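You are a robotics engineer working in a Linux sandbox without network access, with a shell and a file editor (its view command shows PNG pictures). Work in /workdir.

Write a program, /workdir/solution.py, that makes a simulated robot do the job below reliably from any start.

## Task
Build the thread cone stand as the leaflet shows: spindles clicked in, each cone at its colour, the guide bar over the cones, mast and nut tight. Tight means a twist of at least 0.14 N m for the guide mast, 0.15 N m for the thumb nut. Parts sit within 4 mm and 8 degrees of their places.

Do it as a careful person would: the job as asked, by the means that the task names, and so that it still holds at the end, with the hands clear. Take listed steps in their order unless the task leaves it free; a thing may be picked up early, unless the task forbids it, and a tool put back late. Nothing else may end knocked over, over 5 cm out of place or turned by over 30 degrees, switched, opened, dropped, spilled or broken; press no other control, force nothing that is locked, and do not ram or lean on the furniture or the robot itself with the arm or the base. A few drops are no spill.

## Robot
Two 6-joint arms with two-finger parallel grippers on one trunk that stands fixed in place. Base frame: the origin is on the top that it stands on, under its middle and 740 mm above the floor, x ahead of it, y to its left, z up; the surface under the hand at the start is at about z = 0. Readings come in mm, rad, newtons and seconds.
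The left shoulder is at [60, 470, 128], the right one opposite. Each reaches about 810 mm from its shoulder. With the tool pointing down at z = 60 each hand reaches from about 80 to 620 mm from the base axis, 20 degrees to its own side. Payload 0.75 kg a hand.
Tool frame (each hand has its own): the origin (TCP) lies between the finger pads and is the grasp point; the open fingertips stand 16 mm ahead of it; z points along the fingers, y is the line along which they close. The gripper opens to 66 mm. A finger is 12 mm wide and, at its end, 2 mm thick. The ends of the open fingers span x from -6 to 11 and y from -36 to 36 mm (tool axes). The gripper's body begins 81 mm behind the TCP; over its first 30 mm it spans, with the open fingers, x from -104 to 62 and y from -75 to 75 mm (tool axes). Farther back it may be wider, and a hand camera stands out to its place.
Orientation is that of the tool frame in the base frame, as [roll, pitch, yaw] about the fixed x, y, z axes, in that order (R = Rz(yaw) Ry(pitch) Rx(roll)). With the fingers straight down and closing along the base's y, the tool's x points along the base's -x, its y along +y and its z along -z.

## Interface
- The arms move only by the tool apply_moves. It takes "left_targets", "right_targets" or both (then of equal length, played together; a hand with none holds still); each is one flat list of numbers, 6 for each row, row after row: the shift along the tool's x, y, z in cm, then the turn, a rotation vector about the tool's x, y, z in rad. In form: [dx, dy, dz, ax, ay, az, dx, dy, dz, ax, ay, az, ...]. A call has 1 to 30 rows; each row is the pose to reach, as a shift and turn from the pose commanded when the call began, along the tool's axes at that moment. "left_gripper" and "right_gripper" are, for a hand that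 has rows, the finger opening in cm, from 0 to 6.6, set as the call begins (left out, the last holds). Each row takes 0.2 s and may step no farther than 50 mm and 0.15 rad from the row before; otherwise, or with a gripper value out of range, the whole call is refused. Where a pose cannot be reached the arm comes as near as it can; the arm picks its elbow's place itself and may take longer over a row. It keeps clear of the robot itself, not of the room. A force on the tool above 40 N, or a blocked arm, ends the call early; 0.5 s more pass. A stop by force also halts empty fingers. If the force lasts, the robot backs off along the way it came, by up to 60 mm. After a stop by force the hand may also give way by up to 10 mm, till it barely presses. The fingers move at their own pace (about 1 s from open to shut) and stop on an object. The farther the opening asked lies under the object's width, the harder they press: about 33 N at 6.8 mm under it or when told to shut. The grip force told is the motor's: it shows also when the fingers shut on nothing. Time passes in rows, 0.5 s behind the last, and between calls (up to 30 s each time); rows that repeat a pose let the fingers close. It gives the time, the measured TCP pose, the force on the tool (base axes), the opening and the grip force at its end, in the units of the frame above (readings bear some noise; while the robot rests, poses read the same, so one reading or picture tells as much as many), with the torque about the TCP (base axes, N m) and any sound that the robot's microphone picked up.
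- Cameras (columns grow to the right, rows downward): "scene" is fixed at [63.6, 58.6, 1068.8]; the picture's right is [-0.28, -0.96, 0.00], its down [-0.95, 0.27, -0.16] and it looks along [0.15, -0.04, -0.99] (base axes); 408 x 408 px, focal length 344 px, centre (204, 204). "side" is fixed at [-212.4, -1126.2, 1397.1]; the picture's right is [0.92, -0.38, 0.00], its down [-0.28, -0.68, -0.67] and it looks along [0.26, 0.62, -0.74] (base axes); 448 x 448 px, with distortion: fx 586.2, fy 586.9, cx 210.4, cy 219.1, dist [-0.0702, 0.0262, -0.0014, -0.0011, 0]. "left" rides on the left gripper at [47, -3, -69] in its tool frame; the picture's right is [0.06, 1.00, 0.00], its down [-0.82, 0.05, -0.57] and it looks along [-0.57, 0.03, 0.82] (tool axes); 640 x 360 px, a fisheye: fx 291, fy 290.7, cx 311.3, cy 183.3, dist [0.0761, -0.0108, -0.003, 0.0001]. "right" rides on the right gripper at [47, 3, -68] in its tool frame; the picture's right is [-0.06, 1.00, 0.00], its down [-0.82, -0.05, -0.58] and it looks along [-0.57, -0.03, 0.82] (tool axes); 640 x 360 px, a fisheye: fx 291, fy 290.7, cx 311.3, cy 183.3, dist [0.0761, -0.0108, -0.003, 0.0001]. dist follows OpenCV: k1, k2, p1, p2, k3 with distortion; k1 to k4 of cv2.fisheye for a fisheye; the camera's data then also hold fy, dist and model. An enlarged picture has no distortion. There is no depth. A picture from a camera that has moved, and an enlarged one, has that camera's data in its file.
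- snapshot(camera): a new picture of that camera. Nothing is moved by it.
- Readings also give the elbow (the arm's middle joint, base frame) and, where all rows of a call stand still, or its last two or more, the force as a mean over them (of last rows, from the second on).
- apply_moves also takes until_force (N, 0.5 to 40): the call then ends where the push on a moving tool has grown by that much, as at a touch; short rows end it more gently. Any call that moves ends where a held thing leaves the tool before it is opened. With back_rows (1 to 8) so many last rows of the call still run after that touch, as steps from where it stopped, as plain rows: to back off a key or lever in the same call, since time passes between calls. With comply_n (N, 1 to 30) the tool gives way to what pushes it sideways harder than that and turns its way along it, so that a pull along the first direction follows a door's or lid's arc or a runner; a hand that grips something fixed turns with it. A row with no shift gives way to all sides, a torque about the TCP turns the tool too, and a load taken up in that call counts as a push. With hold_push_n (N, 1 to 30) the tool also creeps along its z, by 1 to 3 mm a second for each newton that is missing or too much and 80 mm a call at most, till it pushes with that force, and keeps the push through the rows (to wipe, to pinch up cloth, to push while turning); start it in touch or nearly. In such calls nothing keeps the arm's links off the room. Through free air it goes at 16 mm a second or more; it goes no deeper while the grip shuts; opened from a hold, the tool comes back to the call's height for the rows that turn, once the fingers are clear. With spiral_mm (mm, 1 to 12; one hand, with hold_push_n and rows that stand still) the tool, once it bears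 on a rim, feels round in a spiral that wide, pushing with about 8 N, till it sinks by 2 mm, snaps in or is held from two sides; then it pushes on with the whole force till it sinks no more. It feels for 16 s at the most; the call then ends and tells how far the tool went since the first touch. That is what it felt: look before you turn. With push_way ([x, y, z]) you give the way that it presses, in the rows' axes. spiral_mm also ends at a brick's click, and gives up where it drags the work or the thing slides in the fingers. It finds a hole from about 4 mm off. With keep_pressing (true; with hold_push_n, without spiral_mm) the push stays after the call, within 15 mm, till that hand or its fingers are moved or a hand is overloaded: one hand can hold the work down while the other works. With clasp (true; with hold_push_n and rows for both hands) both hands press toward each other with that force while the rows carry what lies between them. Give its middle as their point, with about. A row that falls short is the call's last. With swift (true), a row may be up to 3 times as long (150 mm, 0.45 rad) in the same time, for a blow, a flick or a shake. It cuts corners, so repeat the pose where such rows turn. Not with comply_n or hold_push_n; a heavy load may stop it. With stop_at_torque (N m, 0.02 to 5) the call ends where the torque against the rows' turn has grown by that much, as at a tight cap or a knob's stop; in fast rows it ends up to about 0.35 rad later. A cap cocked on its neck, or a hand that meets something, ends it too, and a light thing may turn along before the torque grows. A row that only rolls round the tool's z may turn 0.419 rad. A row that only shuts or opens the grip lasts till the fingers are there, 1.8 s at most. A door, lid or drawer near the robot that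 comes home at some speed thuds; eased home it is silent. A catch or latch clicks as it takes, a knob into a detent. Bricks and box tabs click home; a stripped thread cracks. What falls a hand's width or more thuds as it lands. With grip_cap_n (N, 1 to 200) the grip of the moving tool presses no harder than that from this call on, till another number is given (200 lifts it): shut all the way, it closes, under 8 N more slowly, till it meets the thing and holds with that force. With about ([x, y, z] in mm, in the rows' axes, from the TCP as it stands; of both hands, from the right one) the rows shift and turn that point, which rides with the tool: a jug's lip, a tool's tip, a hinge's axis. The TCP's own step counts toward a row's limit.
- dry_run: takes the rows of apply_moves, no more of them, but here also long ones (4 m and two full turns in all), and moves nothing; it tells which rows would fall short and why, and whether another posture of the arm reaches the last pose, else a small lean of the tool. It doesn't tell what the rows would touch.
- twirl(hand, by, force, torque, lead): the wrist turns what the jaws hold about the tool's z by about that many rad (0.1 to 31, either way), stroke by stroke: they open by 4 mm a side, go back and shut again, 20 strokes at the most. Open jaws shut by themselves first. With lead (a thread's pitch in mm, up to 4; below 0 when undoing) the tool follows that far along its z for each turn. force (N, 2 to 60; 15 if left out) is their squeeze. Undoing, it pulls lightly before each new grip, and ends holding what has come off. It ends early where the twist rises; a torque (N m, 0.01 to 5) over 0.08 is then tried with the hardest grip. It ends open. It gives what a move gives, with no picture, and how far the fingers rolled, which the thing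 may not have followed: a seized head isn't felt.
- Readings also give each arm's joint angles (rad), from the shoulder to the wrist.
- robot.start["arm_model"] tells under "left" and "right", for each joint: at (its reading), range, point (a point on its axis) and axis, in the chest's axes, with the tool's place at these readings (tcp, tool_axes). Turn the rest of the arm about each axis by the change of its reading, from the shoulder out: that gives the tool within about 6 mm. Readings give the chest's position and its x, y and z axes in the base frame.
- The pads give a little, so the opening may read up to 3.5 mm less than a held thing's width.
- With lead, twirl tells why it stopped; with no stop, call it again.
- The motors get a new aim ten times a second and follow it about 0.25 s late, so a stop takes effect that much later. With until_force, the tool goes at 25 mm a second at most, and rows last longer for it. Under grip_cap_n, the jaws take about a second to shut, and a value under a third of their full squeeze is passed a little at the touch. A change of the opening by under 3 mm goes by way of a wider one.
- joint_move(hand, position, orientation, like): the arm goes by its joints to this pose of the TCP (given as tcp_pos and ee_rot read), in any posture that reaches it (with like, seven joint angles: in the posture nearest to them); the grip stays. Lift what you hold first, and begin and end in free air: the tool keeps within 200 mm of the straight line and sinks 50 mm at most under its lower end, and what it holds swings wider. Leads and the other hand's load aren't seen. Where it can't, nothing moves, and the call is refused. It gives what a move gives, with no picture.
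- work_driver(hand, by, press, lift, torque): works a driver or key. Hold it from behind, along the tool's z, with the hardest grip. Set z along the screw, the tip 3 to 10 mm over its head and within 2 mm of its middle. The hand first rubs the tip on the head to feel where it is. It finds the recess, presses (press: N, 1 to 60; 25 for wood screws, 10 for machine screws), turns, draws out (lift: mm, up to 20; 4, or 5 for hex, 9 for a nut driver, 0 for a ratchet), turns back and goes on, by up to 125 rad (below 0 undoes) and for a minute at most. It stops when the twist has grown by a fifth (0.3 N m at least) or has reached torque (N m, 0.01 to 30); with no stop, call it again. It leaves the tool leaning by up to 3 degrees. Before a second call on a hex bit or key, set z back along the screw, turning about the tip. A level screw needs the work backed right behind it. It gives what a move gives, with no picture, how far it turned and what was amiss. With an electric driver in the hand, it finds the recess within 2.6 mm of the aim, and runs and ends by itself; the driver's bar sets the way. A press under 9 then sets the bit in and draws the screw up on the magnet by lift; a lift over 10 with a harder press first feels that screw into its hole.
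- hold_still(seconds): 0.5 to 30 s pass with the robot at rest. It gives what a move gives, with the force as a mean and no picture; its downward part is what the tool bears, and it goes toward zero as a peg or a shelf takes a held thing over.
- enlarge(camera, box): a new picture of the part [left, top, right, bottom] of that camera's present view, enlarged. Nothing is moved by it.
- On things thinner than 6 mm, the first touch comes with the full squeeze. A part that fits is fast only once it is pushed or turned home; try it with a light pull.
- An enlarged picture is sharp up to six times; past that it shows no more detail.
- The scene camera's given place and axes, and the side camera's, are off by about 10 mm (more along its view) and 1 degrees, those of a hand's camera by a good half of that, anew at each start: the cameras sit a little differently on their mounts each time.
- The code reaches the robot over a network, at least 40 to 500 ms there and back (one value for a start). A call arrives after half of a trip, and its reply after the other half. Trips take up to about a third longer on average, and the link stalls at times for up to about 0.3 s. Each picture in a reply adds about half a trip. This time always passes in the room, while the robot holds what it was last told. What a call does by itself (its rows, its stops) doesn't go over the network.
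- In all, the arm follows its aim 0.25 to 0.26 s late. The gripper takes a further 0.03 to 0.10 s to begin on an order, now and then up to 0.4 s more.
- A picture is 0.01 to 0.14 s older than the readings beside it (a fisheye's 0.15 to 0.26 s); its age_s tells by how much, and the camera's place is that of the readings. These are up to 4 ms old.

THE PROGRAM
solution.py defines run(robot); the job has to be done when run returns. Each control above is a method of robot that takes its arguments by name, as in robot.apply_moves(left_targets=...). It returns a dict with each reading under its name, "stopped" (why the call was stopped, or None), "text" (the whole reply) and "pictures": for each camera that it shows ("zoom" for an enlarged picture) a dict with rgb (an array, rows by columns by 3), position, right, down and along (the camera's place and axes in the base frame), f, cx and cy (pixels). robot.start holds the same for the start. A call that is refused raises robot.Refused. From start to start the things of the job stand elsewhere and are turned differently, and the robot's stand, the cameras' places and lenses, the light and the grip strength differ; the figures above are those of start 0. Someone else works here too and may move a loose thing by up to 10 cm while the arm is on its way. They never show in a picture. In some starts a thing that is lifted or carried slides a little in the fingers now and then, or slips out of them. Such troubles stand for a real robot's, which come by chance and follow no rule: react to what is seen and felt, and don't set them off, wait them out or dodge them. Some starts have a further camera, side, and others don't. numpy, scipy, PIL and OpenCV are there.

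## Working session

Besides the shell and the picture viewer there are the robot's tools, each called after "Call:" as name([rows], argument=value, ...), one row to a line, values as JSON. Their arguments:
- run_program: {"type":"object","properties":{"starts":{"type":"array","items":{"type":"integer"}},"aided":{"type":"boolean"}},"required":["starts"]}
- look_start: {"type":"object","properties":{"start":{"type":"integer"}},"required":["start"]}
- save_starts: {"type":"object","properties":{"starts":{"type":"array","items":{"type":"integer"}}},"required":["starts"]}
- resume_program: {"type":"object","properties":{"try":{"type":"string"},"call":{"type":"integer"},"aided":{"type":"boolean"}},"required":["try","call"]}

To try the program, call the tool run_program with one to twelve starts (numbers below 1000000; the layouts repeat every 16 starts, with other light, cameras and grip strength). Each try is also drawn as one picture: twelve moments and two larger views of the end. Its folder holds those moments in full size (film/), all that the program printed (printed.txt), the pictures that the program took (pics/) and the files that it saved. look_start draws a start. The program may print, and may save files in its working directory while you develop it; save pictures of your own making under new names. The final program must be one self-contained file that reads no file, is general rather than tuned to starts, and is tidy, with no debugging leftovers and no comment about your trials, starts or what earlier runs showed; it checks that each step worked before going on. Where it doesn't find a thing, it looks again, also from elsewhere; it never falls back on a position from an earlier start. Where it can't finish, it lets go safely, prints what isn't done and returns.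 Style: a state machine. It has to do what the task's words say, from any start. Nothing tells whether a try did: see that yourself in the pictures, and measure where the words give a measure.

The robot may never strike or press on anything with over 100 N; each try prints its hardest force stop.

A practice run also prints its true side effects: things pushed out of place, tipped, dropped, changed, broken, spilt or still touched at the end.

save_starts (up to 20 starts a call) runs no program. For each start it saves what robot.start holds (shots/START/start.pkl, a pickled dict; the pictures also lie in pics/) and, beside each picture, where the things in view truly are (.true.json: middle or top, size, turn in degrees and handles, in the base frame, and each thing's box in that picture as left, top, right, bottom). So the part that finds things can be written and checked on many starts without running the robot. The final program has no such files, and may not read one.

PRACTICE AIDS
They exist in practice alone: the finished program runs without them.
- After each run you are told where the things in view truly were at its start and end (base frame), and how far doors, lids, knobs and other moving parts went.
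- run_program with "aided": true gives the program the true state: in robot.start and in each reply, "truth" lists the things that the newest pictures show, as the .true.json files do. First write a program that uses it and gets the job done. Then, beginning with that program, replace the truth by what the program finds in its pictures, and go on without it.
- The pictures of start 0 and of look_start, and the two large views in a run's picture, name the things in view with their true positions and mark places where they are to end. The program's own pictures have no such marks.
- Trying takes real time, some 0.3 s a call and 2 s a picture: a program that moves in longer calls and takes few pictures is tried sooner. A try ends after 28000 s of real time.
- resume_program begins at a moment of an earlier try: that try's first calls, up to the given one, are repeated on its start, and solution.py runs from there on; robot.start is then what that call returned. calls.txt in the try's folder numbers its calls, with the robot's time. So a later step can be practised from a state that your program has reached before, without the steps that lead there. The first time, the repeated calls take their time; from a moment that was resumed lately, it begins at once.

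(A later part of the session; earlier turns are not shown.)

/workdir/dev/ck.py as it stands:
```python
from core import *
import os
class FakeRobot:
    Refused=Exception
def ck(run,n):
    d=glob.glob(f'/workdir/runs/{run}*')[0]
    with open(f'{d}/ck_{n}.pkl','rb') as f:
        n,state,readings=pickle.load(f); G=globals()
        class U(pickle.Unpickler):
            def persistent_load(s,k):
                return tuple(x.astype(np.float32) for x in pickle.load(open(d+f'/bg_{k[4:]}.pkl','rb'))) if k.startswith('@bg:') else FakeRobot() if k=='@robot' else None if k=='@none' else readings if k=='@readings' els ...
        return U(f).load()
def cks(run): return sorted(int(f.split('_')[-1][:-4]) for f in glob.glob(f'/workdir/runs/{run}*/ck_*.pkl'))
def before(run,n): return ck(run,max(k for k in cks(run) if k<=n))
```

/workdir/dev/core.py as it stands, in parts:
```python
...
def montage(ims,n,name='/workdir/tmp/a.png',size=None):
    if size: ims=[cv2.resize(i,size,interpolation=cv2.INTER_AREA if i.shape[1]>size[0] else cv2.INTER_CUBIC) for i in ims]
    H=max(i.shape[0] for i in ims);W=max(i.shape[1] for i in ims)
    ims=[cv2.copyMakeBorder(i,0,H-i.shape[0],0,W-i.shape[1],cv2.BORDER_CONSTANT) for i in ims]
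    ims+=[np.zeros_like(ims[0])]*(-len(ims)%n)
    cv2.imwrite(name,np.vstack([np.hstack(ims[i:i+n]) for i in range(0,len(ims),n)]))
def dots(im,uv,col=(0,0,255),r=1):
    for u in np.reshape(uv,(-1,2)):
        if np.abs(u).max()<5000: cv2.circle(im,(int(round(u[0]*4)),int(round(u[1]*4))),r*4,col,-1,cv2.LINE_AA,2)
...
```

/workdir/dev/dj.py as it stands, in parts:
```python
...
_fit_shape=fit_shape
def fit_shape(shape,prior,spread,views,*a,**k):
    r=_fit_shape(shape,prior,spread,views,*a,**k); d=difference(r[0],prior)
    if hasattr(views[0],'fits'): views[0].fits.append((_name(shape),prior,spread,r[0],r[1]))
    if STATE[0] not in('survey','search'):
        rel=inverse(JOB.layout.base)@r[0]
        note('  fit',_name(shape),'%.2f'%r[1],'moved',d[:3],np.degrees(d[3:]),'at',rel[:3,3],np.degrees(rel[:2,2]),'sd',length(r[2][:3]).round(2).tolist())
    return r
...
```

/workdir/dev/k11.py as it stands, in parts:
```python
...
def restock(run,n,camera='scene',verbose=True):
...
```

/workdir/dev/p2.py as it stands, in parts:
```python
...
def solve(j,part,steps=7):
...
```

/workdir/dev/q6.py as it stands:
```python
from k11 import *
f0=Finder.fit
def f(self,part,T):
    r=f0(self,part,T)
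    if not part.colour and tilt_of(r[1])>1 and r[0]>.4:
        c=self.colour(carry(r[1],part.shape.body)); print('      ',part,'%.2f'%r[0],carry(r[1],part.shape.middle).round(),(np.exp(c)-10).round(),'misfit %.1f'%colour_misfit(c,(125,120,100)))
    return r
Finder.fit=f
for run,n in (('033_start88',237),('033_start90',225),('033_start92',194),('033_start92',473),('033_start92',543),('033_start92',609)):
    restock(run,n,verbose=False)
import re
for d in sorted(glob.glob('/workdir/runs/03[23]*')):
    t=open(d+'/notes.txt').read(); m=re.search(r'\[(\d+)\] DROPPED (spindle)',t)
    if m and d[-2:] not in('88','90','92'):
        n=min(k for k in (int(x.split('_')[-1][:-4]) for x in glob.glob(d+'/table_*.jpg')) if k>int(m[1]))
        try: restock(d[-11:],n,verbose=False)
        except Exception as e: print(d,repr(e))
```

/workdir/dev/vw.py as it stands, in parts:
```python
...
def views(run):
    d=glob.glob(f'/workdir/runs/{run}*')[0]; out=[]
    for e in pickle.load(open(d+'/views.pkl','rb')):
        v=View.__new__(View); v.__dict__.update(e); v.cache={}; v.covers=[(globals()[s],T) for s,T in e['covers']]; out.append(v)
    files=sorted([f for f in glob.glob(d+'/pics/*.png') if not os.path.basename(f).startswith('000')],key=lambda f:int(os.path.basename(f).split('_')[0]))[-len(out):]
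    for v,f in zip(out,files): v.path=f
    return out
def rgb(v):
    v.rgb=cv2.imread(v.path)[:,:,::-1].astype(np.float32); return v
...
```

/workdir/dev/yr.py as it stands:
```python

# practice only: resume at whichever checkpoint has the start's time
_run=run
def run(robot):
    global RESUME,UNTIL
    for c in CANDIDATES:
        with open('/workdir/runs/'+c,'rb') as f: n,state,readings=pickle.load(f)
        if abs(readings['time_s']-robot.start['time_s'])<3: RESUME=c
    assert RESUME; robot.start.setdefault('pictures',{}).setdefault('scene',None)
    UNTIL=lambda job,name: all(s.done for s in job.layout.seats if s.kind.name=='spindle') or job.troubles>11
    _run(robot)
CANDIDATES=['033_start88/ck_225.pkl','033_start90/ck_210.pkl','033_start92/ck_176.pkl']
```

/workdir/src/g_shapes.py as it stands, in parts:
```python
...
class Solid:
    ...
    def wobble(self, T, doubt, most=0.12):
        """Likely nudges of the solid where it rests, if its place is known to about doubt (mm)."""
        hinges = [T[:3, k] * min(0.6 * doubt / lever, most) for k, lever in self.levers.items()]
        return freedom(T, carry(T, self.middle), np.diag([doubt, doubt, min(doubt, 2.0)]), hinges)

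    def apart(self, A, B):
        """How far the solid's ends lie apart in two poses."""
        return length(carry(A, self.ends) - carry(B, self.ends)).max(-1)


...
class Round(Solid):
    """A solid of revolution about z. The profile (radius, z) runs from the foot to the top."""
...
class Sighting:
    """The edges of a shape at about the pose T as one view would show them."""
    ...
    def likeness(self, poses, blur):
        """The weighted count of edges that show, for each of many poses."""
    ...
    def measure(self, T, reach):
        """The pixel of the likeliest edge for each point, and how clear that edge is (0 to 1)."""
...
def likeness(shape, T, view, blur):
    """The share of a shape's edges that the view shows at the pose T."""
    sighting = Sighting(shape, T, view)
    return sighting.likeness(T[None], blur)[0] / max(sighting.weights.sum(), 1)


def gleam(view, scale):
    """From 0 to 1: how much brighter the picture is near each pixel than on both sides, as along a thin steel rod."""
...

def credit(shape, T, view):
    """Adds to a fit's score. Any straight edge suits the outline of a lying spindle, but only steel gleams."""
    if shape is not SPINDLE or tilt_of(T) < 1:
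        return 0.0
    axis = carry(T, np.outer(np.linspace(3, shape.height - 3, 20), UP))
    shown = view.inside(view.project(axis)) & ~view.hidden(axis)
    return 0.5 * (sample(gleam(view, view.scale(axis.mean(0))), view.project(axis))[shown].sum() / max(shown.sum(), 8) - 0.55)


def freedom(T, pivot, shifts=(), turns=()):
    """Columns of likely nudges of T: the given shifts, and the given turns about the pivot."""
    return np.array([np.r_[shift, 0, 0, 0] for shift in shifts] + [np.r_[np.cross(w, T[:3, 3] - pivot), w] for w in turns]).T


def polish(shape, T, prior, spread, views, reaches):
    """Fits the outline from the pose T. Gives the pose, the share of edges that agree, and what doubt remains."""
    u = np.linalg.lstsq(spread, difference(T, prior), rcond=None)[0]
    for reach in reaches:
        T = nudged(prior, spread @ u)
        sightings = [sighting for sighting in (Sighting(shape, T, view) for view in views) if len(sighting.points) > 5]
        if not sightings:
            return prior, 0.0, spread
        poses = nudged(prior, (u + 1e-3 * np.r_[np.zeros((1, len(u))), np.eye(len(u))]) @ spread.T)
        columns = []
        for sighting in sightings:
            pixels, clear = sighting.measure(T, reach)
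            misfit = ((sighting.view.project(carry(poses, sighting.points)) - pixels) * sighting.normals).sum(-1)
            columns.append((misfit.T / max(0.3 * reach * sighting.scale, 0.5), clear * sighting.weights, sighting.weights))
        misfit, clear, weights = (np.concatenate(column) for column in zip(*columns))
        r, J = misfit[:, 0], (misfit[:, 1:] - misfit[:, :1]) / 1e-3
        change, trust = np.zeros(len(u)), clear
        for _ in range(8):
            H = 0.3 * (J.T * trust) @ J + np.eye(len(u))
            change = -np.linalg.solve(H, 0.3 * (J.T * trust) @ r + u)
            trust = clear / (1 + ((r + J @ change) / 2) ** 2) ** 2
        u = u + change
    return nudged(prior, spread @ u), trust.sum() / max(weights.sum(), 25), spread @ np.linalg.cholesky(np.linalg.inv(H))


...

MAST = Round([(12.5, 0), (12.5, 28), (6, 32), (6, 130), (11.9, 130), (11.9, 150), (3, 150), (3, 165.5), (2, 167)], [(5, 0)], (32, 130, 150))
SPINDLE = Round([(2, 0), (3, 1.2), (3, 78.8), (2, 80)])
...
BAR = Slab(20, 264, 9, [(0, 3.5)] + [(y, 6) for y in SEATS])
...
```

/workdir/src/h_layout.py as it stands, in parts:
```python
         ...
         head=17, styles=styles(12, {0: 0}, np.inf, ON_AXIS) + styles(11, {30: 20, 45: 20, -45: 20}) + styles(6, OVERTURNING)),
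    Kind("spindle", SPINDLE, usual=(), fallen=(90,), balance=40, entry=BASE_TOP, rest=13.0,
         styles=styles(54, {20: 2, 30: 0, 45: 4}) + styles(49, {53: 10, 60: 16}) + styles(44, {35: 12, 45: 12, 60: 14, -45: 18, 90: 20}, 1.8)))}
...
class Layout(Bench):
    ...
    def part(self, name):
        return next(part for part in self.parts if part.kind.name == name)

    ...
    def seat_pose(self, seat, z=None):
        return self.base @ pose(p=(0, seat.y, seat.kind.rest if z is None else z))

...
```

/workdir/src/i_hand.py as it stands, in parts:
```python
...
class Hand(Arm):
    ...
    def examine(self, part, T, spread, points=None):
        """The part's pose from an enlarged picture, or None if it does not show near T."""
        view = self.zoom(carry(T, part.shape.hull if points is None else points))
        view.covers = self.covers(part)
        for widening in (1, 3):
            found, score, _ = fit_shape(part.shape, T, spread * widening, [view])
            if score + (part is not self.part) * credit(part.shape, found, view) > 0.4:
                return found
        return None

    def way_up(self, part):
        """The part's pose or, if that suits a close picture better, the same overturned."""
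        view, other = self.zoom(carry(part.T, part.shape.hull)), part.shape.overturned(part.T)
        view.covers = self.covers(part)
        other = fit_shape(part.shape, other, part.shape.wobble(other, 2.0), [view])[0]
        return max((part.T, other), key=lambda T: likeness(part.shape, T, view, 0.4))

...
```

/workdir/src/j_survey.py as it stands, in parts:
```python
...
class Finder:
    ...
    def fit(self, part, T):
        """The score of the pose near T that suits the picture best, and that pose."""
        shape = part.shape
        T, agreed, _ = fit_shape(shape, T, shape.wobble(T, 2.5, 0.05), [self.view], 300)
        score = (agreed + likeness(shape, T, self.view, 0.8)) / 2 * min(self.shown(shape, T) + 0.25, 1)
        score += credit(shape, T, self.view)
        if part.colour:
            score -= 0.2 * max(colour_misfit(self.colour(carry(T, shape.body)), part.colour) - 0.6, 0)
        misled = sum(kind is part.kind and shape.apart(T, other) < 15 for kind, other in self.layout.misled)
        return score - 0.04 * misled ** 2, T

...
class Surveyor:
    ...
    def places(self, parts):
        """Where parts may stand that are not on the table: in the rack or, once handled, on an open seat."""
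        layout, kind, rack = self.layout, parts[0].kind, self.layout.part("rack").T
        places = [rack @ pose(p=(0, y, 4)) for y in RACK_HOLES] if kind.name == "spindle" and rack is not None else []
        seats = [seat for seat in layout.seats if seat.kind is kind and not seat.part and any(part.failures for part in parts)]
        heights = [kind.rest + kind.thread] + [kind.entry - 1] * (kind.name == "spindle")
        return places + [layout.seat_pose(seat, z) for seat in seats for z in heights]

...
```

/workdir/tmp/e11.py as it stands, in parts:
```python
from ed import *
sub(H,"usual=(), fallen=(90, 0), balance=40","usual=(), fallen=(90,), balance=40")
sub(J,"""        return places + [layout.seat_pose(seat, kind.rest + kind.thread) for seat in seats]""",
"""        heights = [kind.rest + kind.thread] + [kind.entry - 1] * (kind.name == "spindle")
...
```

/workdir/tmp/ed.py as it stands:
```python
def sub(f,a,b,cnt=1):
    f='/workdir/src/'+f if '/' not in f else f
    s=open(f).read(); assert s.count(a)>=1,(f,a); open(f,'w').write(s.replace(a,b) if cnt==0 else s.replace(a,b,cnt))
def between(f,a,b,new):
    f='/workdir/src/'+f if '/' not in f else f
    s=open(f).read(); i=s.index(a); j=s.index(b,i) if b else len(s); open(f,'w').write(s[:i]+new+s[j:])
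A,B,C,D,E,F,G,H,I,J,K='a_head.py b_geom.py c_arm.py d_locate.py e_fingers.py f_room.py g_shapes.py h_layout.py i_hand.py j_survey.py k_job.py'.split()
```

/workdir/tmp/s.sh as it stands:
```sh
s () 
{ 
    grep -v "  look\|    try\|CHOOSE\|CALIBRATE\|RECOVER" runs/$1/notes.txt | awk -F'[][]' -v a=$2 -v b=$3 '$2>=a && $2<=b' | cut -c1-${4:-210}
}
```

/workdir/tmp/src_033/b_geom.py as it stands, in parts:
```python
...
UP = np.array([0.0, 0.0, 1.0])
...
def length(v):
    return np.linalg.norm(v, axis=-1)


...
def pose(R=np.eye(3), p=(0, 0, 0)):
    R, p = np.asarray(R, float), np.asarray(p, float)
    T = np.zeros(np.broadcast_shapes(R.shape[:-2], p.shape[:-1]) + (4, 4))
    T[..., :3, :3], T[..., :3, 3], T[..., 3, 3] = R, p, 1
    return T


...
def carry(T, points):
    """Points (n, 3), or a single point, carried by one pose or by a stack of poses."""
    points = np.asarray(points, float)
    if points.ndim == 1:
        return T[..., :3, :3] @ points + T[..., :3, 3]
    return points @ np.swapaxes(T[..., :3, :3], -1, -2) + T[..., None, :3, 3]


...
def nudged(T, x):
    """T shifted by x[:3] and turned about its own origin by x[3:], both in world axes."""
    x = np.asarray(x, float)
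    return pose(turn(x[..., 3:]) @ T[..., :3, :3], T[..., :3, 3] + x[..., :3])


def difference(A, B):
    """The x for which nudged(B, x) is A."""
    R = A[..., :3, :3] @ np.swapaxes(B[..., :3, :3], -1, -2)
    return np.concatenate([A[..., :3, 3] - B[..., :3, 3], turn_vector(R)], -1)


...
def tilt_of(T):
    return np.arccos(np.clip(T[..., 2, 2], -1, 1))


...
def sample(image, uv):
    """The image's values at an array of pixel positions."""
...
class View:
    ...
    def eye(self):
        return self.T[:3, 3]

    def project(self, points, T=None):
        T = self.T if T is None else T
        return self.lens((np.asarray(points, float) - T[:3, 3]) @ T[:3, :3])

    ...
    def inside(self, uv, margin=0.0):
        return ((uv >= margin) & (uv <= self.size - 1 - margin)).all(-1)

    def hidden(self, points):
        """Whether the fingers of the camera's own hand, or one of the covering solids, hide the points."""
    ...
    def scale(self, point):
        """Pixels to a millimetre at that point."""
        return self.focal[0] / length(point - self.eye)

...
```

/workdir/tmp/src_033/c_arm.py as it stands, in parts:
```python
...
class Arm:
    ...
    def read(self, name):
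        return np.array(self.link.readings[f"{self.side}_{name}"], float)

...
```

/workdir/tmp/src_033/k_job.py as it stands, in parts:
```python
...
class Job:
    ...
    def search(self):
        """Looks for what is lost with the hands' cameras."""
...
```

```bash
cd /workdir; . tmp/s.sh; s 039_start92 176 520 190 | grep -A80 "PICK.*lean=[^3]" | grep -v "feed\|lower\|click\|INSPECT\|LET_GO\|SURVEY" | tail -48; cd dev; N=6 S=280 python vw.py 039_start92 275-520z 2>&1 | tail -1; N=6 S=280 python vw.py 039_start92 '(pick|set_down).*zoom'
```

```text
[313] TROUBLE the spindle is not where it was
[332]   stock 3s lost | spindle:[ 293.7 -178.4  32.1],107
[332] PICK t=620 real 197 right spindle -> spindle at -50 mm h=44 lean=60
[336]   fit SPINDLE 0.37 moved [-0.3 -4.1 -1.4] [0.3 0.7 1.2] at [107.6 -75.5   8. ] [-54.6  -3.6] sd [0.07, 0.12, 0.44]
[336]   fit SPINDLE 0.37 moved [ 3.4 -2.9 -7. ] [0.3 5.1 1.9] at [111.2 -74.4   2.4] [-53.1  -4.3] sd [0.11, 0.09, 0.25]
[336] TROUBLE the spindle is not where it was
[355]   stock 3s lost | spindle:[ 293.7 -178.4  32.1],106
[355] PICK t=656 real 226 right spindle -> spindle at -50 mm h=44 lean=60
[359]   fit SPINDLE 0.34 moved [-0.1 -3.5 -3.1] [0.4 0.9 1.4] at [107.9 -74.9   6.3] [-54.6  -3.8] sd [0.08, 0.12, 0.47]
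[359]   fit SPINDLE 0.43 moved [ 1.7 -2.5 -9.4] [0.3 6.8 2.1] at [109.6 -74.    0. ] [-52.4  -4.5] sd [0.08, 0.08, 0.23]
[359] TROUBLE the spindle is not where it was
[378]   stock 2s lost | spindle:[ 293.7 -178.4  32.1],107
[378] PICK t=692 real 251 right spindle -> spindle at -50 mm h=44 lean=60
[382]   fit SPINDLE 0.37 moved [ 1.8 -3.9 -0.2] [ 0.4 -1.3  1.2] at [109.6 -75.4   9.1] [-55.2  -3.7] sd [0.08, 0.12, 0.52]
[382]   fit SPINDLE 0.37 moved [ 1.4 -4.1  0.6] [ 0.4 -0.1  1.4] at [109.3 -75.6   9.9] [-54.8  -3.9] sd [0.1, 0.15, 0.73]
[382] TROUBLE the spindle is not where it was
[401]   stock 2s lost | spindle:[ 293.7 -178.4  32.1],107
[401] PICK t=728 real 276 right spindle -> spindle at -50 mm h=44 lean=60
[405]   fit SPINDLE 0.40 moved [ 3.2 -3.3 -4.8] [0.2 1.3 0.9] at [111.1 -74.8   4.5] [-54.5  -3.3] sd [0.08, 0.09, 0.35]
[405]   fit SPINDLE 0.45 moved [ 3.1 -3.6 -3.5] [ 0.2 -4.3 -0.1] at [111.  -75.1   5.9] [-55.9  -2.3] sd [0.09, 0.17, 0.81]
[405] TROUBLE the spindle is not where it was
[424]   stock 2s lost | spindle:[ 293.6 -178.4  32.1],106
[424] PICK t=763 real 302 right spindle -> spindle at -50 mm h=44 lean=60
[428]   fit SPINDLE 0.37 moved [ 1.5 -4.2  0. ] [ 0.3 -0.4  1.1] at [109.4 -75.7   9.4] [-55.   -3.6] sd [0.07, 0.13, 0.49]
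[428]   fit SPINDLE 0.36 moved [ 2.5 -3.1 -4.8] [ 0.4 -0.2  1.3] at [110.4 -74.6   4.6] [-54.9  -3.8] sd [0.07, 0.12, 0.49]
[428] TROUBLE the spindle is not where it was
[447]   stock 3s lost | spindle:[ 293.7 -178.4  32.1],107
[447] PICK t=798 real 328 right spindle -> spindle at -50 mm h=44 lean=60
[451]   fit SPINDLE 0.36 moved [ 1.6 -3.7 -0. ] [ 0.5 -0.3  1.6] at [109.5 -75.1   9.4] [-54.9  -4. ] sd [0.07, 0.11, 0.48]
[451]   fit SPINDLE 0.45 moved [ 2.8 -2.8 -6.3] [0.4 3.1 1.9] at [110.8 -74.3   3.1] [-53.8  -4.3] sd [0.08, 0.08, 0.2]
[451] TROUBLE the spindle is not where it was
[470]   stock 2s lost | spindle:[ 293.7 -178.4  32.1],107
[470] PICK t=835 real 354 right spindle -> spindle at -50 mm h=44 lean=60
[474]   fit SPINDLE 0.40 moved [-0.1 -3.5 -2.4] [0.4 1.5 1.7] at [107.8 -74.9   6.9] [-54.3  -4.2] sd [0.07, 0.11, 0.45]
[474]   fit SPINDLE 0.46 moved [ 3.4 -3.1 -5.3] [0.3 1.3 1.1] at [111.3 -74.6   4.1] [-54.4  -3.5] sd [0.06, 0.1, 0.45]
[474] TROUBLE the spindle is not where it was
[493]   stock 2s lost | spindle:[ 293.7 -178.4  32.1],106
[493] PICK t=870 real 380 right spindle -> None h=44 lean=90
[497]   fit SPINDLE 0.53 moved [0.6 0.3 2.6] [ 0.1 -0.9  0.2] at [108.5 -71.3  12. ] [-55.1  -2.6] sd [0.5, 0.09, 1.7]
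[501]   settle  gl69.1,-73.8,37.1 st69.0,-73.9,36.6 st68.8,-73.9,35.7 
[502]   shut 4.9 23.9
[504]   fit SPINDLE 0.62 moved [ 0.  -0.6  0.6] [-0.1  1.4 -0.1] at [107.9 -70.2  42.8] [-54.7  -2.7] sd [0.29, 0.09, 1.12]
[504] SET_DOWN t=900 real 394 
[504] TROUBLE the spindle cannot be placed as it is held
[504] CARRY_ON t=900 real 394 
[506]   fit SPINDLE 0.64 moved [ 0.2 -0.   0.7] [ 0.  -0.5  0. ] at [108.3 -70.3  43.4] [-54.9  -2.7] sd [0.32, 0.1, 1.26]
[506] SET_DOWN t=900 real 396 
[506] TROUBLE the spindle cannot be placed as it is held
```

View /workdir/tmp/a.png

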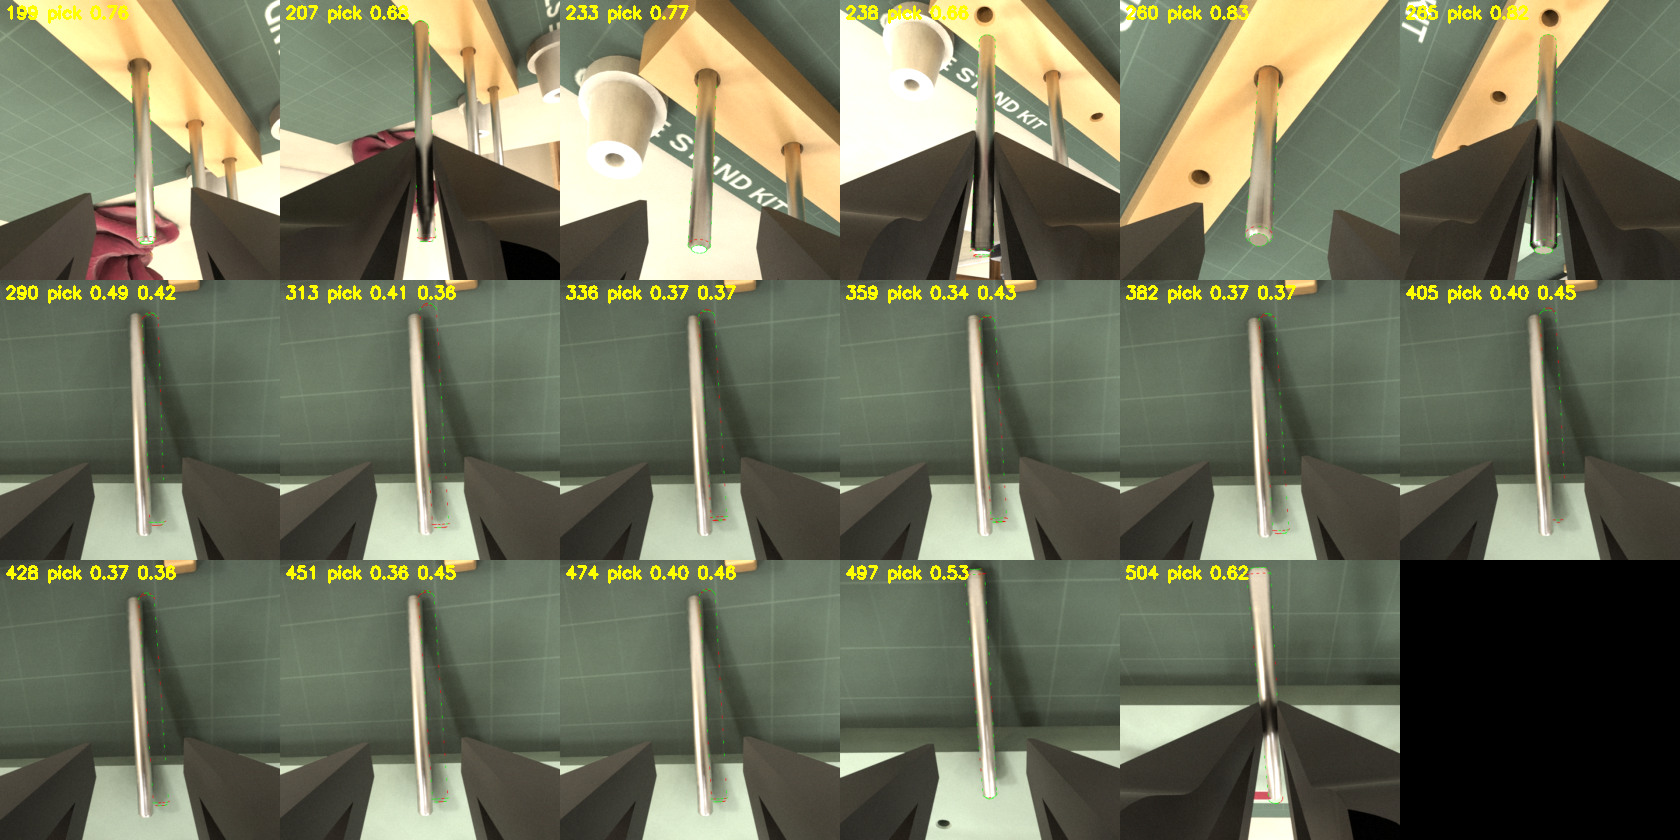

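```bash
cd /workdir/tmp; cat > e15.py <<'E'
from ed import *
between(G,"def credit(","def freedom(",'''def credit(shape, poses, view):
    """Adds to the score of each pose. Any straight edge suits the outline of a lying spindle, but only steel gleams."""
    if shape is not SPINDLE or tilt_of(poses[0]) < 1:
        return np.zeros(len(poses))
    axes = carry(poses, np.outer(np.linspace(3, shape.height - 3, 20), UP))
    shown = view.inside(view.project(axes[0])) & ~view.hidden(axes[0])
    gleams = sample(gleam(view, view.scale(axes[0].mean(0))), view.project(axes))
    return 0.5 * (gleams @ shown / max(shown.sum(), 8) - 0.55)


''')
between(G,"def polish(","MAST = Round(",'''def polish(shape, T, prior, spread, view):
    """Fits the outline from the pose T. Gives the pose and a score, mainly the share of edges that agree."""
    u = np.linalg.lstsq(spread, difference(T, prior), rcond=None)[0]
    for reach in (1.6, 0.9, 0.5, 0.3):
        T = nudged(prior, spread @ u)
        sighting = Sighting(shape, T, view)
        if len(sighting.points) < 6:
            return prior, 0.0
        poses = nudged(prior, (u + 1e-3 * np.r_[np.zeros((1, len(u))), np.eye(len(u))]) @ spread.T)
        pixels, clear = sighting.measure(T, reach)
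        misfit = ((view.project(carry(poses, sighting.points)) - pixels) * sighting.normals).sum(-1).T
        misfit /= max(0.3 * reach * sighting.scale, 0.5)
        r, J = misfit[:, 0], (misfit[:, 1:] - misfit[:, :1]) / 1e-3
        trust = clear * sighting.weights
        for _ in range(8):
            change = -np.linalg.solve(0.3 * (J.T * trust) @ J + np.eye(len(u)), 0.3 * (J.T * trust) @ r + u)
            trust = clear * sighting.weights / (1 + ((r + J @ change) / 2) ** 2) ** 2
        u = u + change
    T = nudged(prior, spread @ u)
    return T, trust.sum() / max(sighting.weights.sum(), 25) + credit(shape, T[None], view)[0]


def fit_shape(shape, prior, spread, view, draws=1500):
    """The pose of a shape near the prior, within the freedom given by the columns of spread, and its score."""
    sighting = Sighting(shape, prior, view)
    if len(sighting.points) < 6:
        return prior, 0.0
    dice = np.random.default_rng(0)
    wander = shape.apart(nudged(prior, spread.T), prior).max()
    pool, width = np.zeros((1, spread.shape[1])), 1.2
    for blur in (0.3 * wander, 0.15 * wander, 0.07 * wander):
        u = np.r_[pool, pool[dice.integers(len(pool), size=draws)] + width * dice.standard_normal((draws, spread.shape[1]))]
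        poses = nudged(prior, u @ spread.T)
        merit = sighting.likeness(poses, blur) + sighting.weights.sum() * credit(shape, poses, view) - 0.3 * (u ** 2).sum(1)
        pool, width = u[np.argsort(-merit)[:25]], width * 0.35
    starts = []
    for T in nudged(prior, pool @ spread.T):
        if all(shape.apart(T, other) > 1.5 for other in starts):
            starts.append(T)
    return max((polish(shape, T, prior, spread, view) for T in starts[:3]), key=lambda fit: fit[1])


''')
sub(I,"""            found, score, _ = fit_shape(part.shape, T, spread * widening, [view])
            if score + (part is not self.part) * credit(part.shape, found, view) > 0.4:""","""            found, score = fit_shape(part.shape, T, spread * widening, view)
            if score > 0.4:""")
sub(I,"part.shape.wobble(other, 2.0), [view])","part.shape.wobble(other, 2.0), view)")
sub(J,"T, agreed, _ = fit_shape(shape, T, shape.wobble(T, 2.5, 0.05), [self.view], 300)","T, agreed = fit_shape(shape, T, shape.wobble(T, 2.5, 0.05), self.view, 300)")
sub(J,"""(agreed + likeness(shape, T, self.view, 0.8)) / 2 * min(self.shown(shape, T) + 0.25, 1)
        score += credit(shape, T, self.view)
""","""(agreed + likeness(shape, T, self.view, 0.8)) / 2 * min(self.shown(shape, T) + 0.25, 1)
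""")
sub(G,"""    \"\"\"The share of a shape's edges that the view shows at the pose T.\"\"\"
    sighting = Sighting(shape, T, view)
    return sighting.likeness(T[None], blur)[0] / max(sighting.weights.sum(), 1)
""","""    \"\"\"A score for the pose T, mainly the share of the shape's edges that the view shows there.\"\"\"
    sighting = Sighting(shape, T, view)
    return sighting.likeness(T[None], blur)[0] / max(sighting.weights.sum(), 1) + credit(shape, T[None], view)[0]
""")
sub('/workdir/dev/dj.py',"""def fit_shape(shape,prior,spread,views,*a,**k):
    r=_fit_shape(shape,prior,spread,views,*a,**k); d=difference(r[0],prior)
    if hasattr(views[0],'fits'): views[0].fits""","""def fit_shape(shape,prior,spread,view,*a,**k):
    r=_fit_shape(shape,prior,spread,view,*a,**k); d=difference(r[0],prior)
    if hasattr(view,'fits'): view.fits""")
sub('/workdir/dev/dj.py',",'sd',length(r[2][:3]).round(2).tolist())",")")
E
python e15.py; cd ..; grep -n "fit_shape(\|polish(" src/*.py; cd dev; cat > q8.py <<'E'
from k11 import *
import vw
for run in ('039_','037_','031_start68'):
    ds=[]
    for v in vw.views(run):
        if v.fits and 'zoom' in v.file and v.state in('pick','free_up','place','inspect'):
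            name,prior,spread,T,score=v.fits[0]
            if run[:3]!='031' and (name!='SPINDLE' or tilt_of(prior)<1): continue
            vw.rgb(v); T2,s2=fit_shape(globals()[name],prior,spread,v)
            if run[:3]=='031': ds.append((globals()[name].apart(T,T2),abs(s2-score)))
            else: print(run,v.n,'%.2f -> %.2f'%(score,s2),carry(T2,SPINDLE.middle))
    if ds: print(len(ds),np.median(ds,0),np.max(ds,0))
E
OMP_NUM_THREADS=1 timeout 550 python q8.py;  OMP_NUM_THREADS=1 timeout 550 python q6.py | cut -c1-100
```

```text
src/g_shapes.py:256:def polish(shape, T, prior, spread, view):
src/g_shapes.py:278:def fit_shape(shape, prior, spread, view, draws=1500):
src/g_shapes.py:295:    return max((polish(shape, T, prior, spread, view) for T in starts[:3]), key=lambda fit: fit[1])
src/i_hand.py:82:            found, score = fit_shape(part.shape, T, spread * widening, view)
src/i_hand.py:91:        other = fit_shape(part.shape, other, part.shape.wobble(other, 2.0), view)[0]
src/j_survey.py:139:        T, agreed = fit_shape(shape, T, shape.wobble(T, 2.5, 0.05), self.view, 300)
039_ 290 0.49 -> 0.76 [ 332.   -176.63   21.76]
039_ 313 0.41 -> 0.73 [ 331.57 -176.28   20.96]
039_ 336 0.37 -> 0.73 [ 332.08 -176.26   22.03]
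039_ 359 0.34 -> 0.78 [ 331.98 -176.47   21.56]
039_ 382 0.37 -> 0.76 [ 332.23 -176.7    22.34]
039_ 405 0.40 -> 0.71 [ 332.16 -176.18   20.14]
039_ 428 0.37 -> 0.68 [ 331.8  -176.44   21.25]
039_ 451 0.36 -> 0.74 [ 331.79 -176.39   21.42]
039_ 474 0.40 -> 0.74 [ 332.08 -176.25   22.09]
039_ 497 0.53 -> 0.76 [ 332.45 -176.34   22.75]
039_ 504 0.62 -> 0.84 [ 332.1  -175.34   54.51]
037_ 267 0.52 -> 0.42 [302.8  104.77  26.  ]
037_ 288 0.49 -> 0.55 [ 276.04 -179.45   25.99]
037_ 309 0.32 -> 0.47 [ 276.   -169.93   28.33]
037_ 329 0.54 -> 0.27 [ 275.69 -172.11   29.48]
037_ 347 0.59 -> 0.66 [270.3   88.98  20.98]
037_ 363 0.62 -> 0.77 [270.54  87.8   53.88]
82 [0. 0.] [0. 0.]
       spindle 0.65 [270.  89.  21.] [138. 141. 123.] misfit 0.6
       spindle 0.65 [270.  89.  21.] [138. 142. 124.] misfit 0.7
       spindle 0.63 [269.  89.  26.] [138. 140. 122.] misfit 0.6
033_start88 237 2.1s [('spindle', ([270.0, 89.0, 21.0], 103))]
       spindle 0.70 [293.  77.  21.] [126. 126. 109.] misfit 0.4
       spindle 0.67 [292.  80.  21.] [116. 117.  98.] misfit 0.3
       spindle 0.69 [292.  80.  20.] [130. 127. 105.] misfit 0.1
       spindle 0.59 [293.  70.  26.] [128. 128. 109.] misfit 0.3
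033_start90 225 2.3s [('spindle', ([293.0, 77.0, 21.0], 76))]
       spindle 0.78 [ 332. -177.   21.] [116. 117.  99.] misfit 0.4
       spindle 0.74 [ 331. -177.   21.] [108. 109.  93.] misfit 0.4
       spindle 0.77 [ 332. -176.   20.] [108. 110.  93.] misfit 0.5
       spindle 0.52 [ 347. -176.   20.] [99. 98. 81.] misfit 0.5
       spindle 0.41 [ 344. -177.   20.] [70. 73. 59.] misfit 1.2
033_start92 194 2.2s [('spindle', ([332.0, -177.0, 21.0], 106))]
       spindle 0.73 [ 345. -112.   21.] [116. 120. 108.] misfit 0.8
       spindle 0.68 [ 346. -113.   21.] [120. 125. 111.] misfit 0.8
       spindle 0.68 [ 346. -113.   21.] [121. 123. 106.] misfit 0.5
033_start92 473 1.8s []
       spindle 0.67 [ 258. -323.   11.] [115. 121. 108.] misfit 0.8
       spindle 0.67 [ 258. -323.   12.] [113. 117. 103.] misfit 0.7
       spindle 0.73 [ 257. -332.   12.] [112. 116. 104.] misfit 0.8
       spindle 0.41 [ 255. -341.   13.] [89. 93. 77.] misfit 0.7
       spindle 0.42 [ 255. -341.   12.] [85. 89. 73.] misfit 0.8
033_start92 543 2.0s []
       spindle 0.58 [ 187. -326.    7.] [103. 105.  92.] misfit 0.7
       spindle 0.57 [ 186. -324.    7.] [86. 85. 71.] misfit 0.7
       spindle 0.57 [ 185. -323.   12.] [87. 86. 73.] misfit 0.7
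       spindle 0.53 [ 187. -342.   12.] [92. 87. 75.] misfit 0.7
033_start92 609 1.9s []
032_start78 194 2.1s [('spindle', None)]
032_start82 245 1.2s [('spindle', ([217.0, 315.0, 52.0], 2))]
       spindle 0.60 [277.  23.  29.] [115. 119.  99.] misfit 0.5
       spindle 0.52 [277.  22.  28.] [133. 138. 119.] misfit 0.7
033_start87 242 1.9s [('spindle', ([277.0, 23.0, 29.0], 91))]
```

```bash
cd /workdir/tmp; cat > e16.py <<'E'
from ed import *
sub(H,"usual=(), fallen=(90,), balance=40","usual=(), fallen=(90, 0), balance=40")
sub(J,"""        heights = [kind.rest + kind.thread] + [kind.entry - 1] * (kind.name == "spindle")
        return places + [layout.seat_pose(seat, z) for seat in seats for z in heights]""","""        return places + [layout.seat_pose(seat, kind.rest + kind.thread) for seat in seats]""")
E
python e16.py; cd ../dev;  OMP_NUM_THREADS=1 timeout 550 python q6.py | grep -v "^  " | cut -c1-100; cd ..; grep -n "DROPPED bar" -A14 runs/033_start87/notes.txt | cut -c1-150 | grep -v "look\|try"; grep -n "DROPPED bar" -A400 runs/033_start89/notes.txt | cut -c1-150 | grep "DROP\|TROUBLE\|stock\|settle\|PICK" | head -40; cd dev; cat > q9.py <<'E'
from k11 import *
import re
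ims=[]
for run in ('033_start87','033_start89','033_start86','032_start80'):
    d='/workdir/runs/'+run; m=re.search(r'\[(\d+)\] DROPPED bar',open(d+'/notes.txt').read())
    n=min(k for k in (int(x.split('_')[-1][:-4]) for x in glob.glob(d+'/table_*.jpg')) if k>int(m[1]))
    j,F=restock(run,n); u=F.view.project(j.layout.base[:3,3][None])[0].astype(int); im=bgr(F.view.rgb); T=j.layout.part('bar').T
    if T is not None: dots(im,F.view.project(carry(T,BAR.corners)),r=2)
    ims.append(im[max(u[1]-260,0):u[1]+260,max(u[0]-260,0):u[0]+260])
montage(ims,4,size=(450,450))
E
OMP_NUM_THREADS=1 timeout 550 python q9.py
```

```text
033_start88 237 1.9s [('spindle', ([270.0, 89.0, 21.0], 103))]
033_start90 225 2.2s [('spindle', ([293.0, 77.0, 21.0], 76))]
033_start92 194 2.3s [('spindle', ([332.0, -177.0, 21.0], 106))]
033_start92 473 2.1s []
033_start92 543 2.0s []
033_start92 609 1.8s []
032_start78 194 1.7s [('spindle', ([288.0, -182.0, 65.0], 0))]
032_start82 245 1.1s [('spindle', ([217.0, 315.0, 52.0], 2))]
033_start87 242 1.7s [('spindle', ([277.0, 23.0, 29.0], 91))]
452:[663] DROPPED bar [307.5 -79.  207.6]
453-[664]   reply apply_moves thud 
454-[665]   shut 0.0 16.8
455-[665] TROUBLE let go on purpose
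456-[665] RECOVER t=1285 real 1414 
457-[667] SURVEY t=1289 real 1416 
342:[547] DROPPED bar [380.7 -93.6 190.8]
345-[549] TROUBLE let go on purpose
352-[563]   stock 9s lost | bar:[379.9 -94.5  8.9],0
359-[574]   settle  gl64.7,142.2,29.6 
365-[589]   stock 12s lost |
375-[601]   settle  gl75.3,-224.9,29.5 
381-[615]   stock 11s lost |
388-[628]   settle  gl80.1,-140.7,40.2 si81.2,-140.7,39.2(F20) si81.3,-140.7,37.4(F16) si81.4,-140.6,36.8(F13) si81.3,-140.8,36.4(F12) 
389-[628] TROUBLE the fingers do not get to their place
399-[641]   stock 9s lost | bar:[ 378.8 -144.2  10.7],0 nut:[ 401.9 -175.7  9.1],0
406-[651]   settle  gl68.8,-203.7,28.0 
415-[665]   stock 8s lost | bar:[375.7 -16.3 10.5],0
422-[673]   settle  gl70.6,-68.5,27.4 
428-[688]   stock 1s lost |
435-[699]   settle  gl63.5,53.8,29.7 
444-[714]   stock 8s lost | bar:[369.6 139.9 11.1],0
451-[723]   settle  gl35.6,227.4,29.0 
460-[737]   stock 8s lost | bar:[404.8 138.3 10.8],0
467-[745]   settle  gl112.5,267.7,28.9 
476-[759]   stock 8s lost | bar:[393.3 125.7 10.6],0
483-[768]   settle  gl76.4,358.7,28.0 
492-[782]   stock 8s lost | bar:[391.1 89.9 10.8],0
499-[793]   settle  gl83.3,31.4,27.5 
505-[808]   stock 0s lost |
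512-[817]   settle  gl53.2,175.1,28.4 
520-[831]   stock 8s lost | bar:[400.5 129.7 11. ],0
527-[840]   settle  gl109.4,259.0,29.4 
536-[854]   stock 8s lost | bar:[388.2 117.8 10.6],0
543-[863]   settle  gl72.2,350.6,29.9 
552-[877]   stock 8s lost | bar:[386.3 87.  11.1],0
559-[888]   settle  gl79.3,27.4,28.8 
567-[903]   stock 7s lost | bar:[389.8 93.1 10.7],0
574-[911]   settle  gl111.5,126.8,28.0 
583-[926]   stock 7s lost | bar:[385.  95.9 10.9],0
033_start87 682 7.4s [('bar', None)]
     0.39 bar [232.0, -101.0, 25.0] 0
     0.38 bar [232.0, -74.0, 24.0] 0
     0.36 bar [470.0, -53.0, 0.0] 0
     0.36 bar [470.0, -53.0, 0.0] 0
033_start89 563 4.6s [('bar', ([380.0, -95.0, 13.0], 0))]
     0.47 bar [380.0, -95.0, 9.0] 0
     0.27 bar [523.0, -5.0, 2.0] 0
     0.26 bar [-60.0, -147.0, -0.0] 0
     0.22 bar [510.0, -158.0, 1.0] 0
033_start86 572 4.3s [('bar', ([406.0, -86.0, 15.0], 0))]
     0.54 bar [406.0, -86.0, 11.0] 0
     0.53 bar [405.0, -86.0, 12.0] 0
     0.36 bar [421.0, -112.0, 10.0] 0
     0.25 bar [240.0, -62.0, 24.0] 0
032_start80 525 4.2s [('bar', ([237.0, -46.0, 16.0], 0))]
     0.54 bar [237.0, -46.0, 12.0] 0
     0.54 bar [237.0, -46.0, 12.0] 0
     0.53 bar [237.0, -46.0, 12.0] 0
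     0.25 bar [523.0, 89.0, 1.0] 0
```

View /workdir/tmp/a.png

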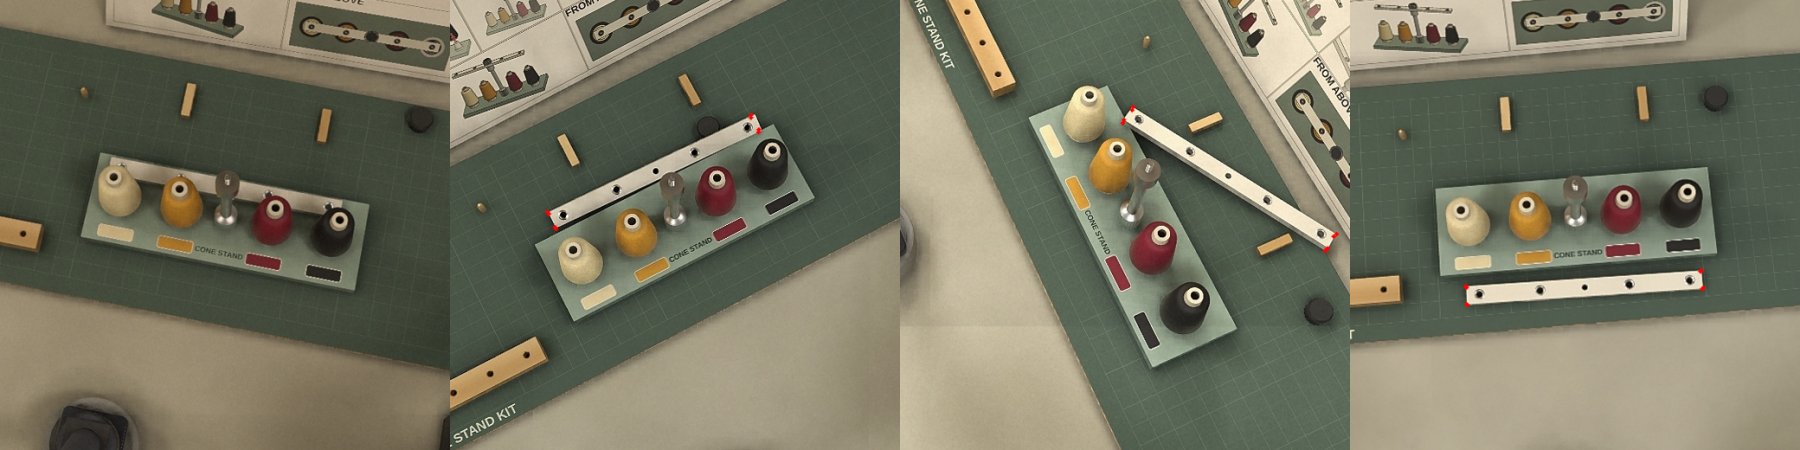

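```bash
cd /workdir; cat src/a_head.py src/b_geom.py
```

```text
"""Builds the thread cone stand: mast, spindles, adapters, cones, guide bar and thumb nut.

Lengths are in mm, angles in rad, forces in N. Poses are 4 x 4 matrices.
"""

import re
from dataclasses import dataclass

import cv2
import numpy as np
from scipy.linalg import block_diag
from scipy.ndimage import gaussian_filter1d
from scipy.optimize import least_squares, linear_sum_assignment
from scipy.spatial.transform import Rotation

# ---------------------------------------------------------------- the kit

MAT_TOP = 9.0
MAT_HALF = np.array([150.0, 400.0])
MAT_COLOUR = np.array([68.0, 84.0, 68.0])
BASE_TOP = 25.0
BASE_HALF = np.array([50.0, 155.0])
BASE_COLOUR = np.array([135.0, 152.0, 128.0])
SEATS = (118.0, 50.0, -50.0, -118.0)
RACK_HOLES = (-67.5, -22.5, 22.5, 67.5)
THREAD_COLOURS = {"cream": (206, 196, 144), "amber": (188, 140, 48), "red": (120, 44, 49), "black": (43, 42, 37)}


# ---------------------------------------------------------------- geometry

UP = np.array([0.0, 0.0, 1.0])
DOWN = np.diag([-1.0, 1.0, -1.0])


def unit(v):
    v = np.asarray(v, float)
    return v / np.maximum(np.linalg.norm(v, axis=-1, keepdims=True), 1e-12)


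def length(v):
    return np.linalg.norm(v, axis=-1)


def turn(vector):
    """Rotation matrices of rotation vectors."""
    vector = np.array(vector, float)
    return Rotation.from_rotvec(vector.reshape(-1, 3)).as_matrix().reshape(vector.shape + (3,))


def turn_vector(R):
    return Rotation.from_matrix(np.array(R).reshape(-1, 3, 3)).as_rotvec().reshape(R.shape[:-1])


def about(axis, angle):
    """Rotation matrices about a coordinate axis (0, 1 or 2)."""
    angle = np.asarray(angle, float)
    i, j = (axis + 1) % 3, (axis + 2) % 3
    R = np.zeros(angle.shape + (3, 3))
    R[..., axis, axis] = 1
    R[..., i, i] = R[..., j, j] = np.cos(angle)
    R[..., j, i] = np.sin(angle)
    R[..., i, j] = -np.sin(angle)
    return R


def pose(R=np.eye(3), p=(0, 0, 0)):
    R, p = np.asarray(R, float), np.asarray(p, float)
    T = np.zeros(np.broadcast_shapes(R.shape[:-2], p.shape[:-1]) + (4, 4))
    T[..., :3, :3], T[..., :3, 3], T[..., 3, 3] = R, p, 1
    return T


def inverse(T):
    Rt = np.swapaxes(T[..., :3, :3], -1, -2)
    return pose(Rt, -(Rt @ T[..., :3, 3:])[..., 0])


def carry(T, points):
    """Points (n, 3), or a single point, carried by one pose or by a stack of poses."""
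    points = np.asarray(points, float)
    if points.ndim == 1:
        return T[..., :3, :3] @ points + T[..., :3, 3]
    return points @ np.swapaxes(T[..., :3, :3], -1, -2) + T[..., None, :3, 3]


def shifted(T, shift):
    return pose(T[..., :3, :3], T[..., :3, 3] + shift)


def backed(T, distance):
    """The tool's pose drawn back along its fingers."""
    return T @ pose(p=-distance * UP)


def nudged(T, x):
    """T shifted by x[:3] and turned about its own origin by x[3:], both in world axes."""
    x = np.asarray(x, float)
    return pose(turn(x[..., 3:]) @ T[..., :3, :3], T[..., :3, 3] + x[..., :3])


def difference(A, B):
    """The x for which nudged(B, x) is A."""
    R = A[..., :3, :3] @ np.swapaxes(B[..., :3, :3], -1, -2)
    return np.concatenate([A[..., :3, 3] - B[..., :3, 3], turn_vector(R)], -1)


def blend(A, B, share):
    return nudged(A, np.multiply.outer(share, difference(B, A)))


def flat_pose(x, y, yaw, z=0.0):
    return pose(about(2, yaw), (x, y, z))


def yaw_of(T):
    return np.arctan2(T[1, 0], T[0, 0])


def axis_pose(foot, axis):
    """The pose at foot whose z is axis, turned no more than that needs."""
    axis = unit(axis)
    hinge = np.cross(UP, axis)
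    hinge = unit(hinge) if length(hinge) > 1e-9 else np.array([1.0, 0.0, 0.0])
    return pose(turn(hinge * np.arccos(np.clip(axis[2], -1, 1))), foot)


def tilt_of(T):
    return np.arccos(np.clip(T[..., 2, 2], -1, 1))


def grid(*axes):
    return np.stack(np.meshgrid(*axes, indexing="ij"), -1).reshape(-1, len(axes)).astype(float)


def span(half, step):
    n = int(round(half / step))
    return np.arange(-n, n + 1) * step


def nearest_rotation(M):
    u, _, v = np.linalg.svd(M)
    return u @ v


def sample(image, uv):
    """The image's values at an array of pixel positions."""
    flat = np.asarray(uv, np.float32).reshape(-1, 2)
    count = len(flat)
    maps = np.zeros((count // 1024 + 1, 1024, 2), np.float32)
    maps.reshape(-1, 2)[:count] = flat
    values = cv2.remap(image, maps, None, cv2.INTER_LINEAR, borderMode=cv2.BORDER_REPLICATE)
    return values.reshape((-1,) + image.shape[2:])[:count].reshape(uv.shape[:-1] + image.shape[2:])


def summit(before, peak, after):
    """Where the parabola through three equally spaced values peaks, in steps from the middle."""
    return np.clip(0.5 * (before - after) / np.minimum(before - 2 * peak + after, -1e-9), -1, 1)


class View:
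    """A picture with its lens and its pose (x right, y down, z along the view)."""

    def __init__(self, picture):
        self.rgb = np.asarray(picture["rgb"], np.float32)
        self.size = np.array(self.rgb.shape[1::-1])
        self.focal = np.array([picture["f"], picture.get("fy", picture["f"])], float)
        self.centre = np.array([picture["cx"], picture["cy"]], float)
        self.fisheye = np.array(picture["dist"], float) if picture.get("model") == "fisheye" else None
        axes = np.column_stack([picture[name] for name in ("right", "down", "along")])
        self.told = pose(nearest_rotation(axes), picture["position"])
        self.T = self.told
        self.cache = {}
        self.hand = None
        self.covers = []

    @property
    def eye(self):
        return self.T[:3, 3]

    def project(self, points, T=None):
        T = self.T if T is None else T
        return self.lens((np.asarray(points, float) - T[:3, 3]) @ T[:3, :3])

    def lens(self, local):
        if self.fisheye is None:
            return local[..., :2] / np.maximum(local[..., 2:], 1e-3) * self.focal + self.centre
        off = np.maximum(np.hypot(local[..., 0], local[..., 1]), 1e-9)
        bent = self.bend(np.minimum(np.arctan2(off, local[..., 2]), 1.6))
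        return local[..., :2] * (bent / off)[..., None] * self.focal + self.centre

    def bend(self, angle):
        return angle * np.polyval(np.r_[self.fisheye[::-1], 1], angle ** 2)

    def rays(self, uv):
        xy = (np.asarray(uv, float) - self.centre) / self.focal
        if self.fisheye is None:
            local = np.concatenate([xy, np.ones_like(xy[..., :1])], -1)
        else:
            angles = np.linspace(0, 1.5, 300)
            angle = np.interp(length(xy), self.bend(angles), angles)[..., None]
            local = np.concatenate([unit(xy) * np.sin(angle), np.cos(angle)], -1)
        return unit(local) @ self.T[:3, :3].T

    def on_level(self, uv, z):
        rays = self.rays(uv)
        return self.eye + rays * ((z - self.eye[2]) / np.minimum(rays[..., 2:], -1e-3))

    def inside(self, uv, margin=0.0):
        return ((uv >= margin) & (uv <= self.size - 1 - margin)).all(-1)

    def hidden(self, points):
        """Whether the fingers of the camera's own hand, or one of the covering solids, hide the points."""
        hidden = fingers_hide(*self.hand, self.eye, points) if self.hand else np.zeros(len(points), bool)
        sight = unit(points - self.eye)
        for shape, T in self.covers:
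            near = ~hidden & (length(np.cross(sight, carry(T, shape.middle) - self.eye)) < shape.reach + 1)
            if near.any():
                hidden[near] = shape.hides(carry(inverse(T), self.eye), carry(inverse(T), points[near]), 0.3)
        return hidden

    def scale(self, point):
        """Pixels to a millimetre at that point."""
        return self.focal[0] / length(point - self.eye)

    def from_above(self, T, x, y):
        """The picture laid on the x-y plane of T, at the given coordinates (rows, columns)."""
        uv = self.project(carry(T, grid(x, y, [0.0]))).reshape(len(x), len(y), 2)
        return sample(self.rgb, uv), self.inside(uv)
```

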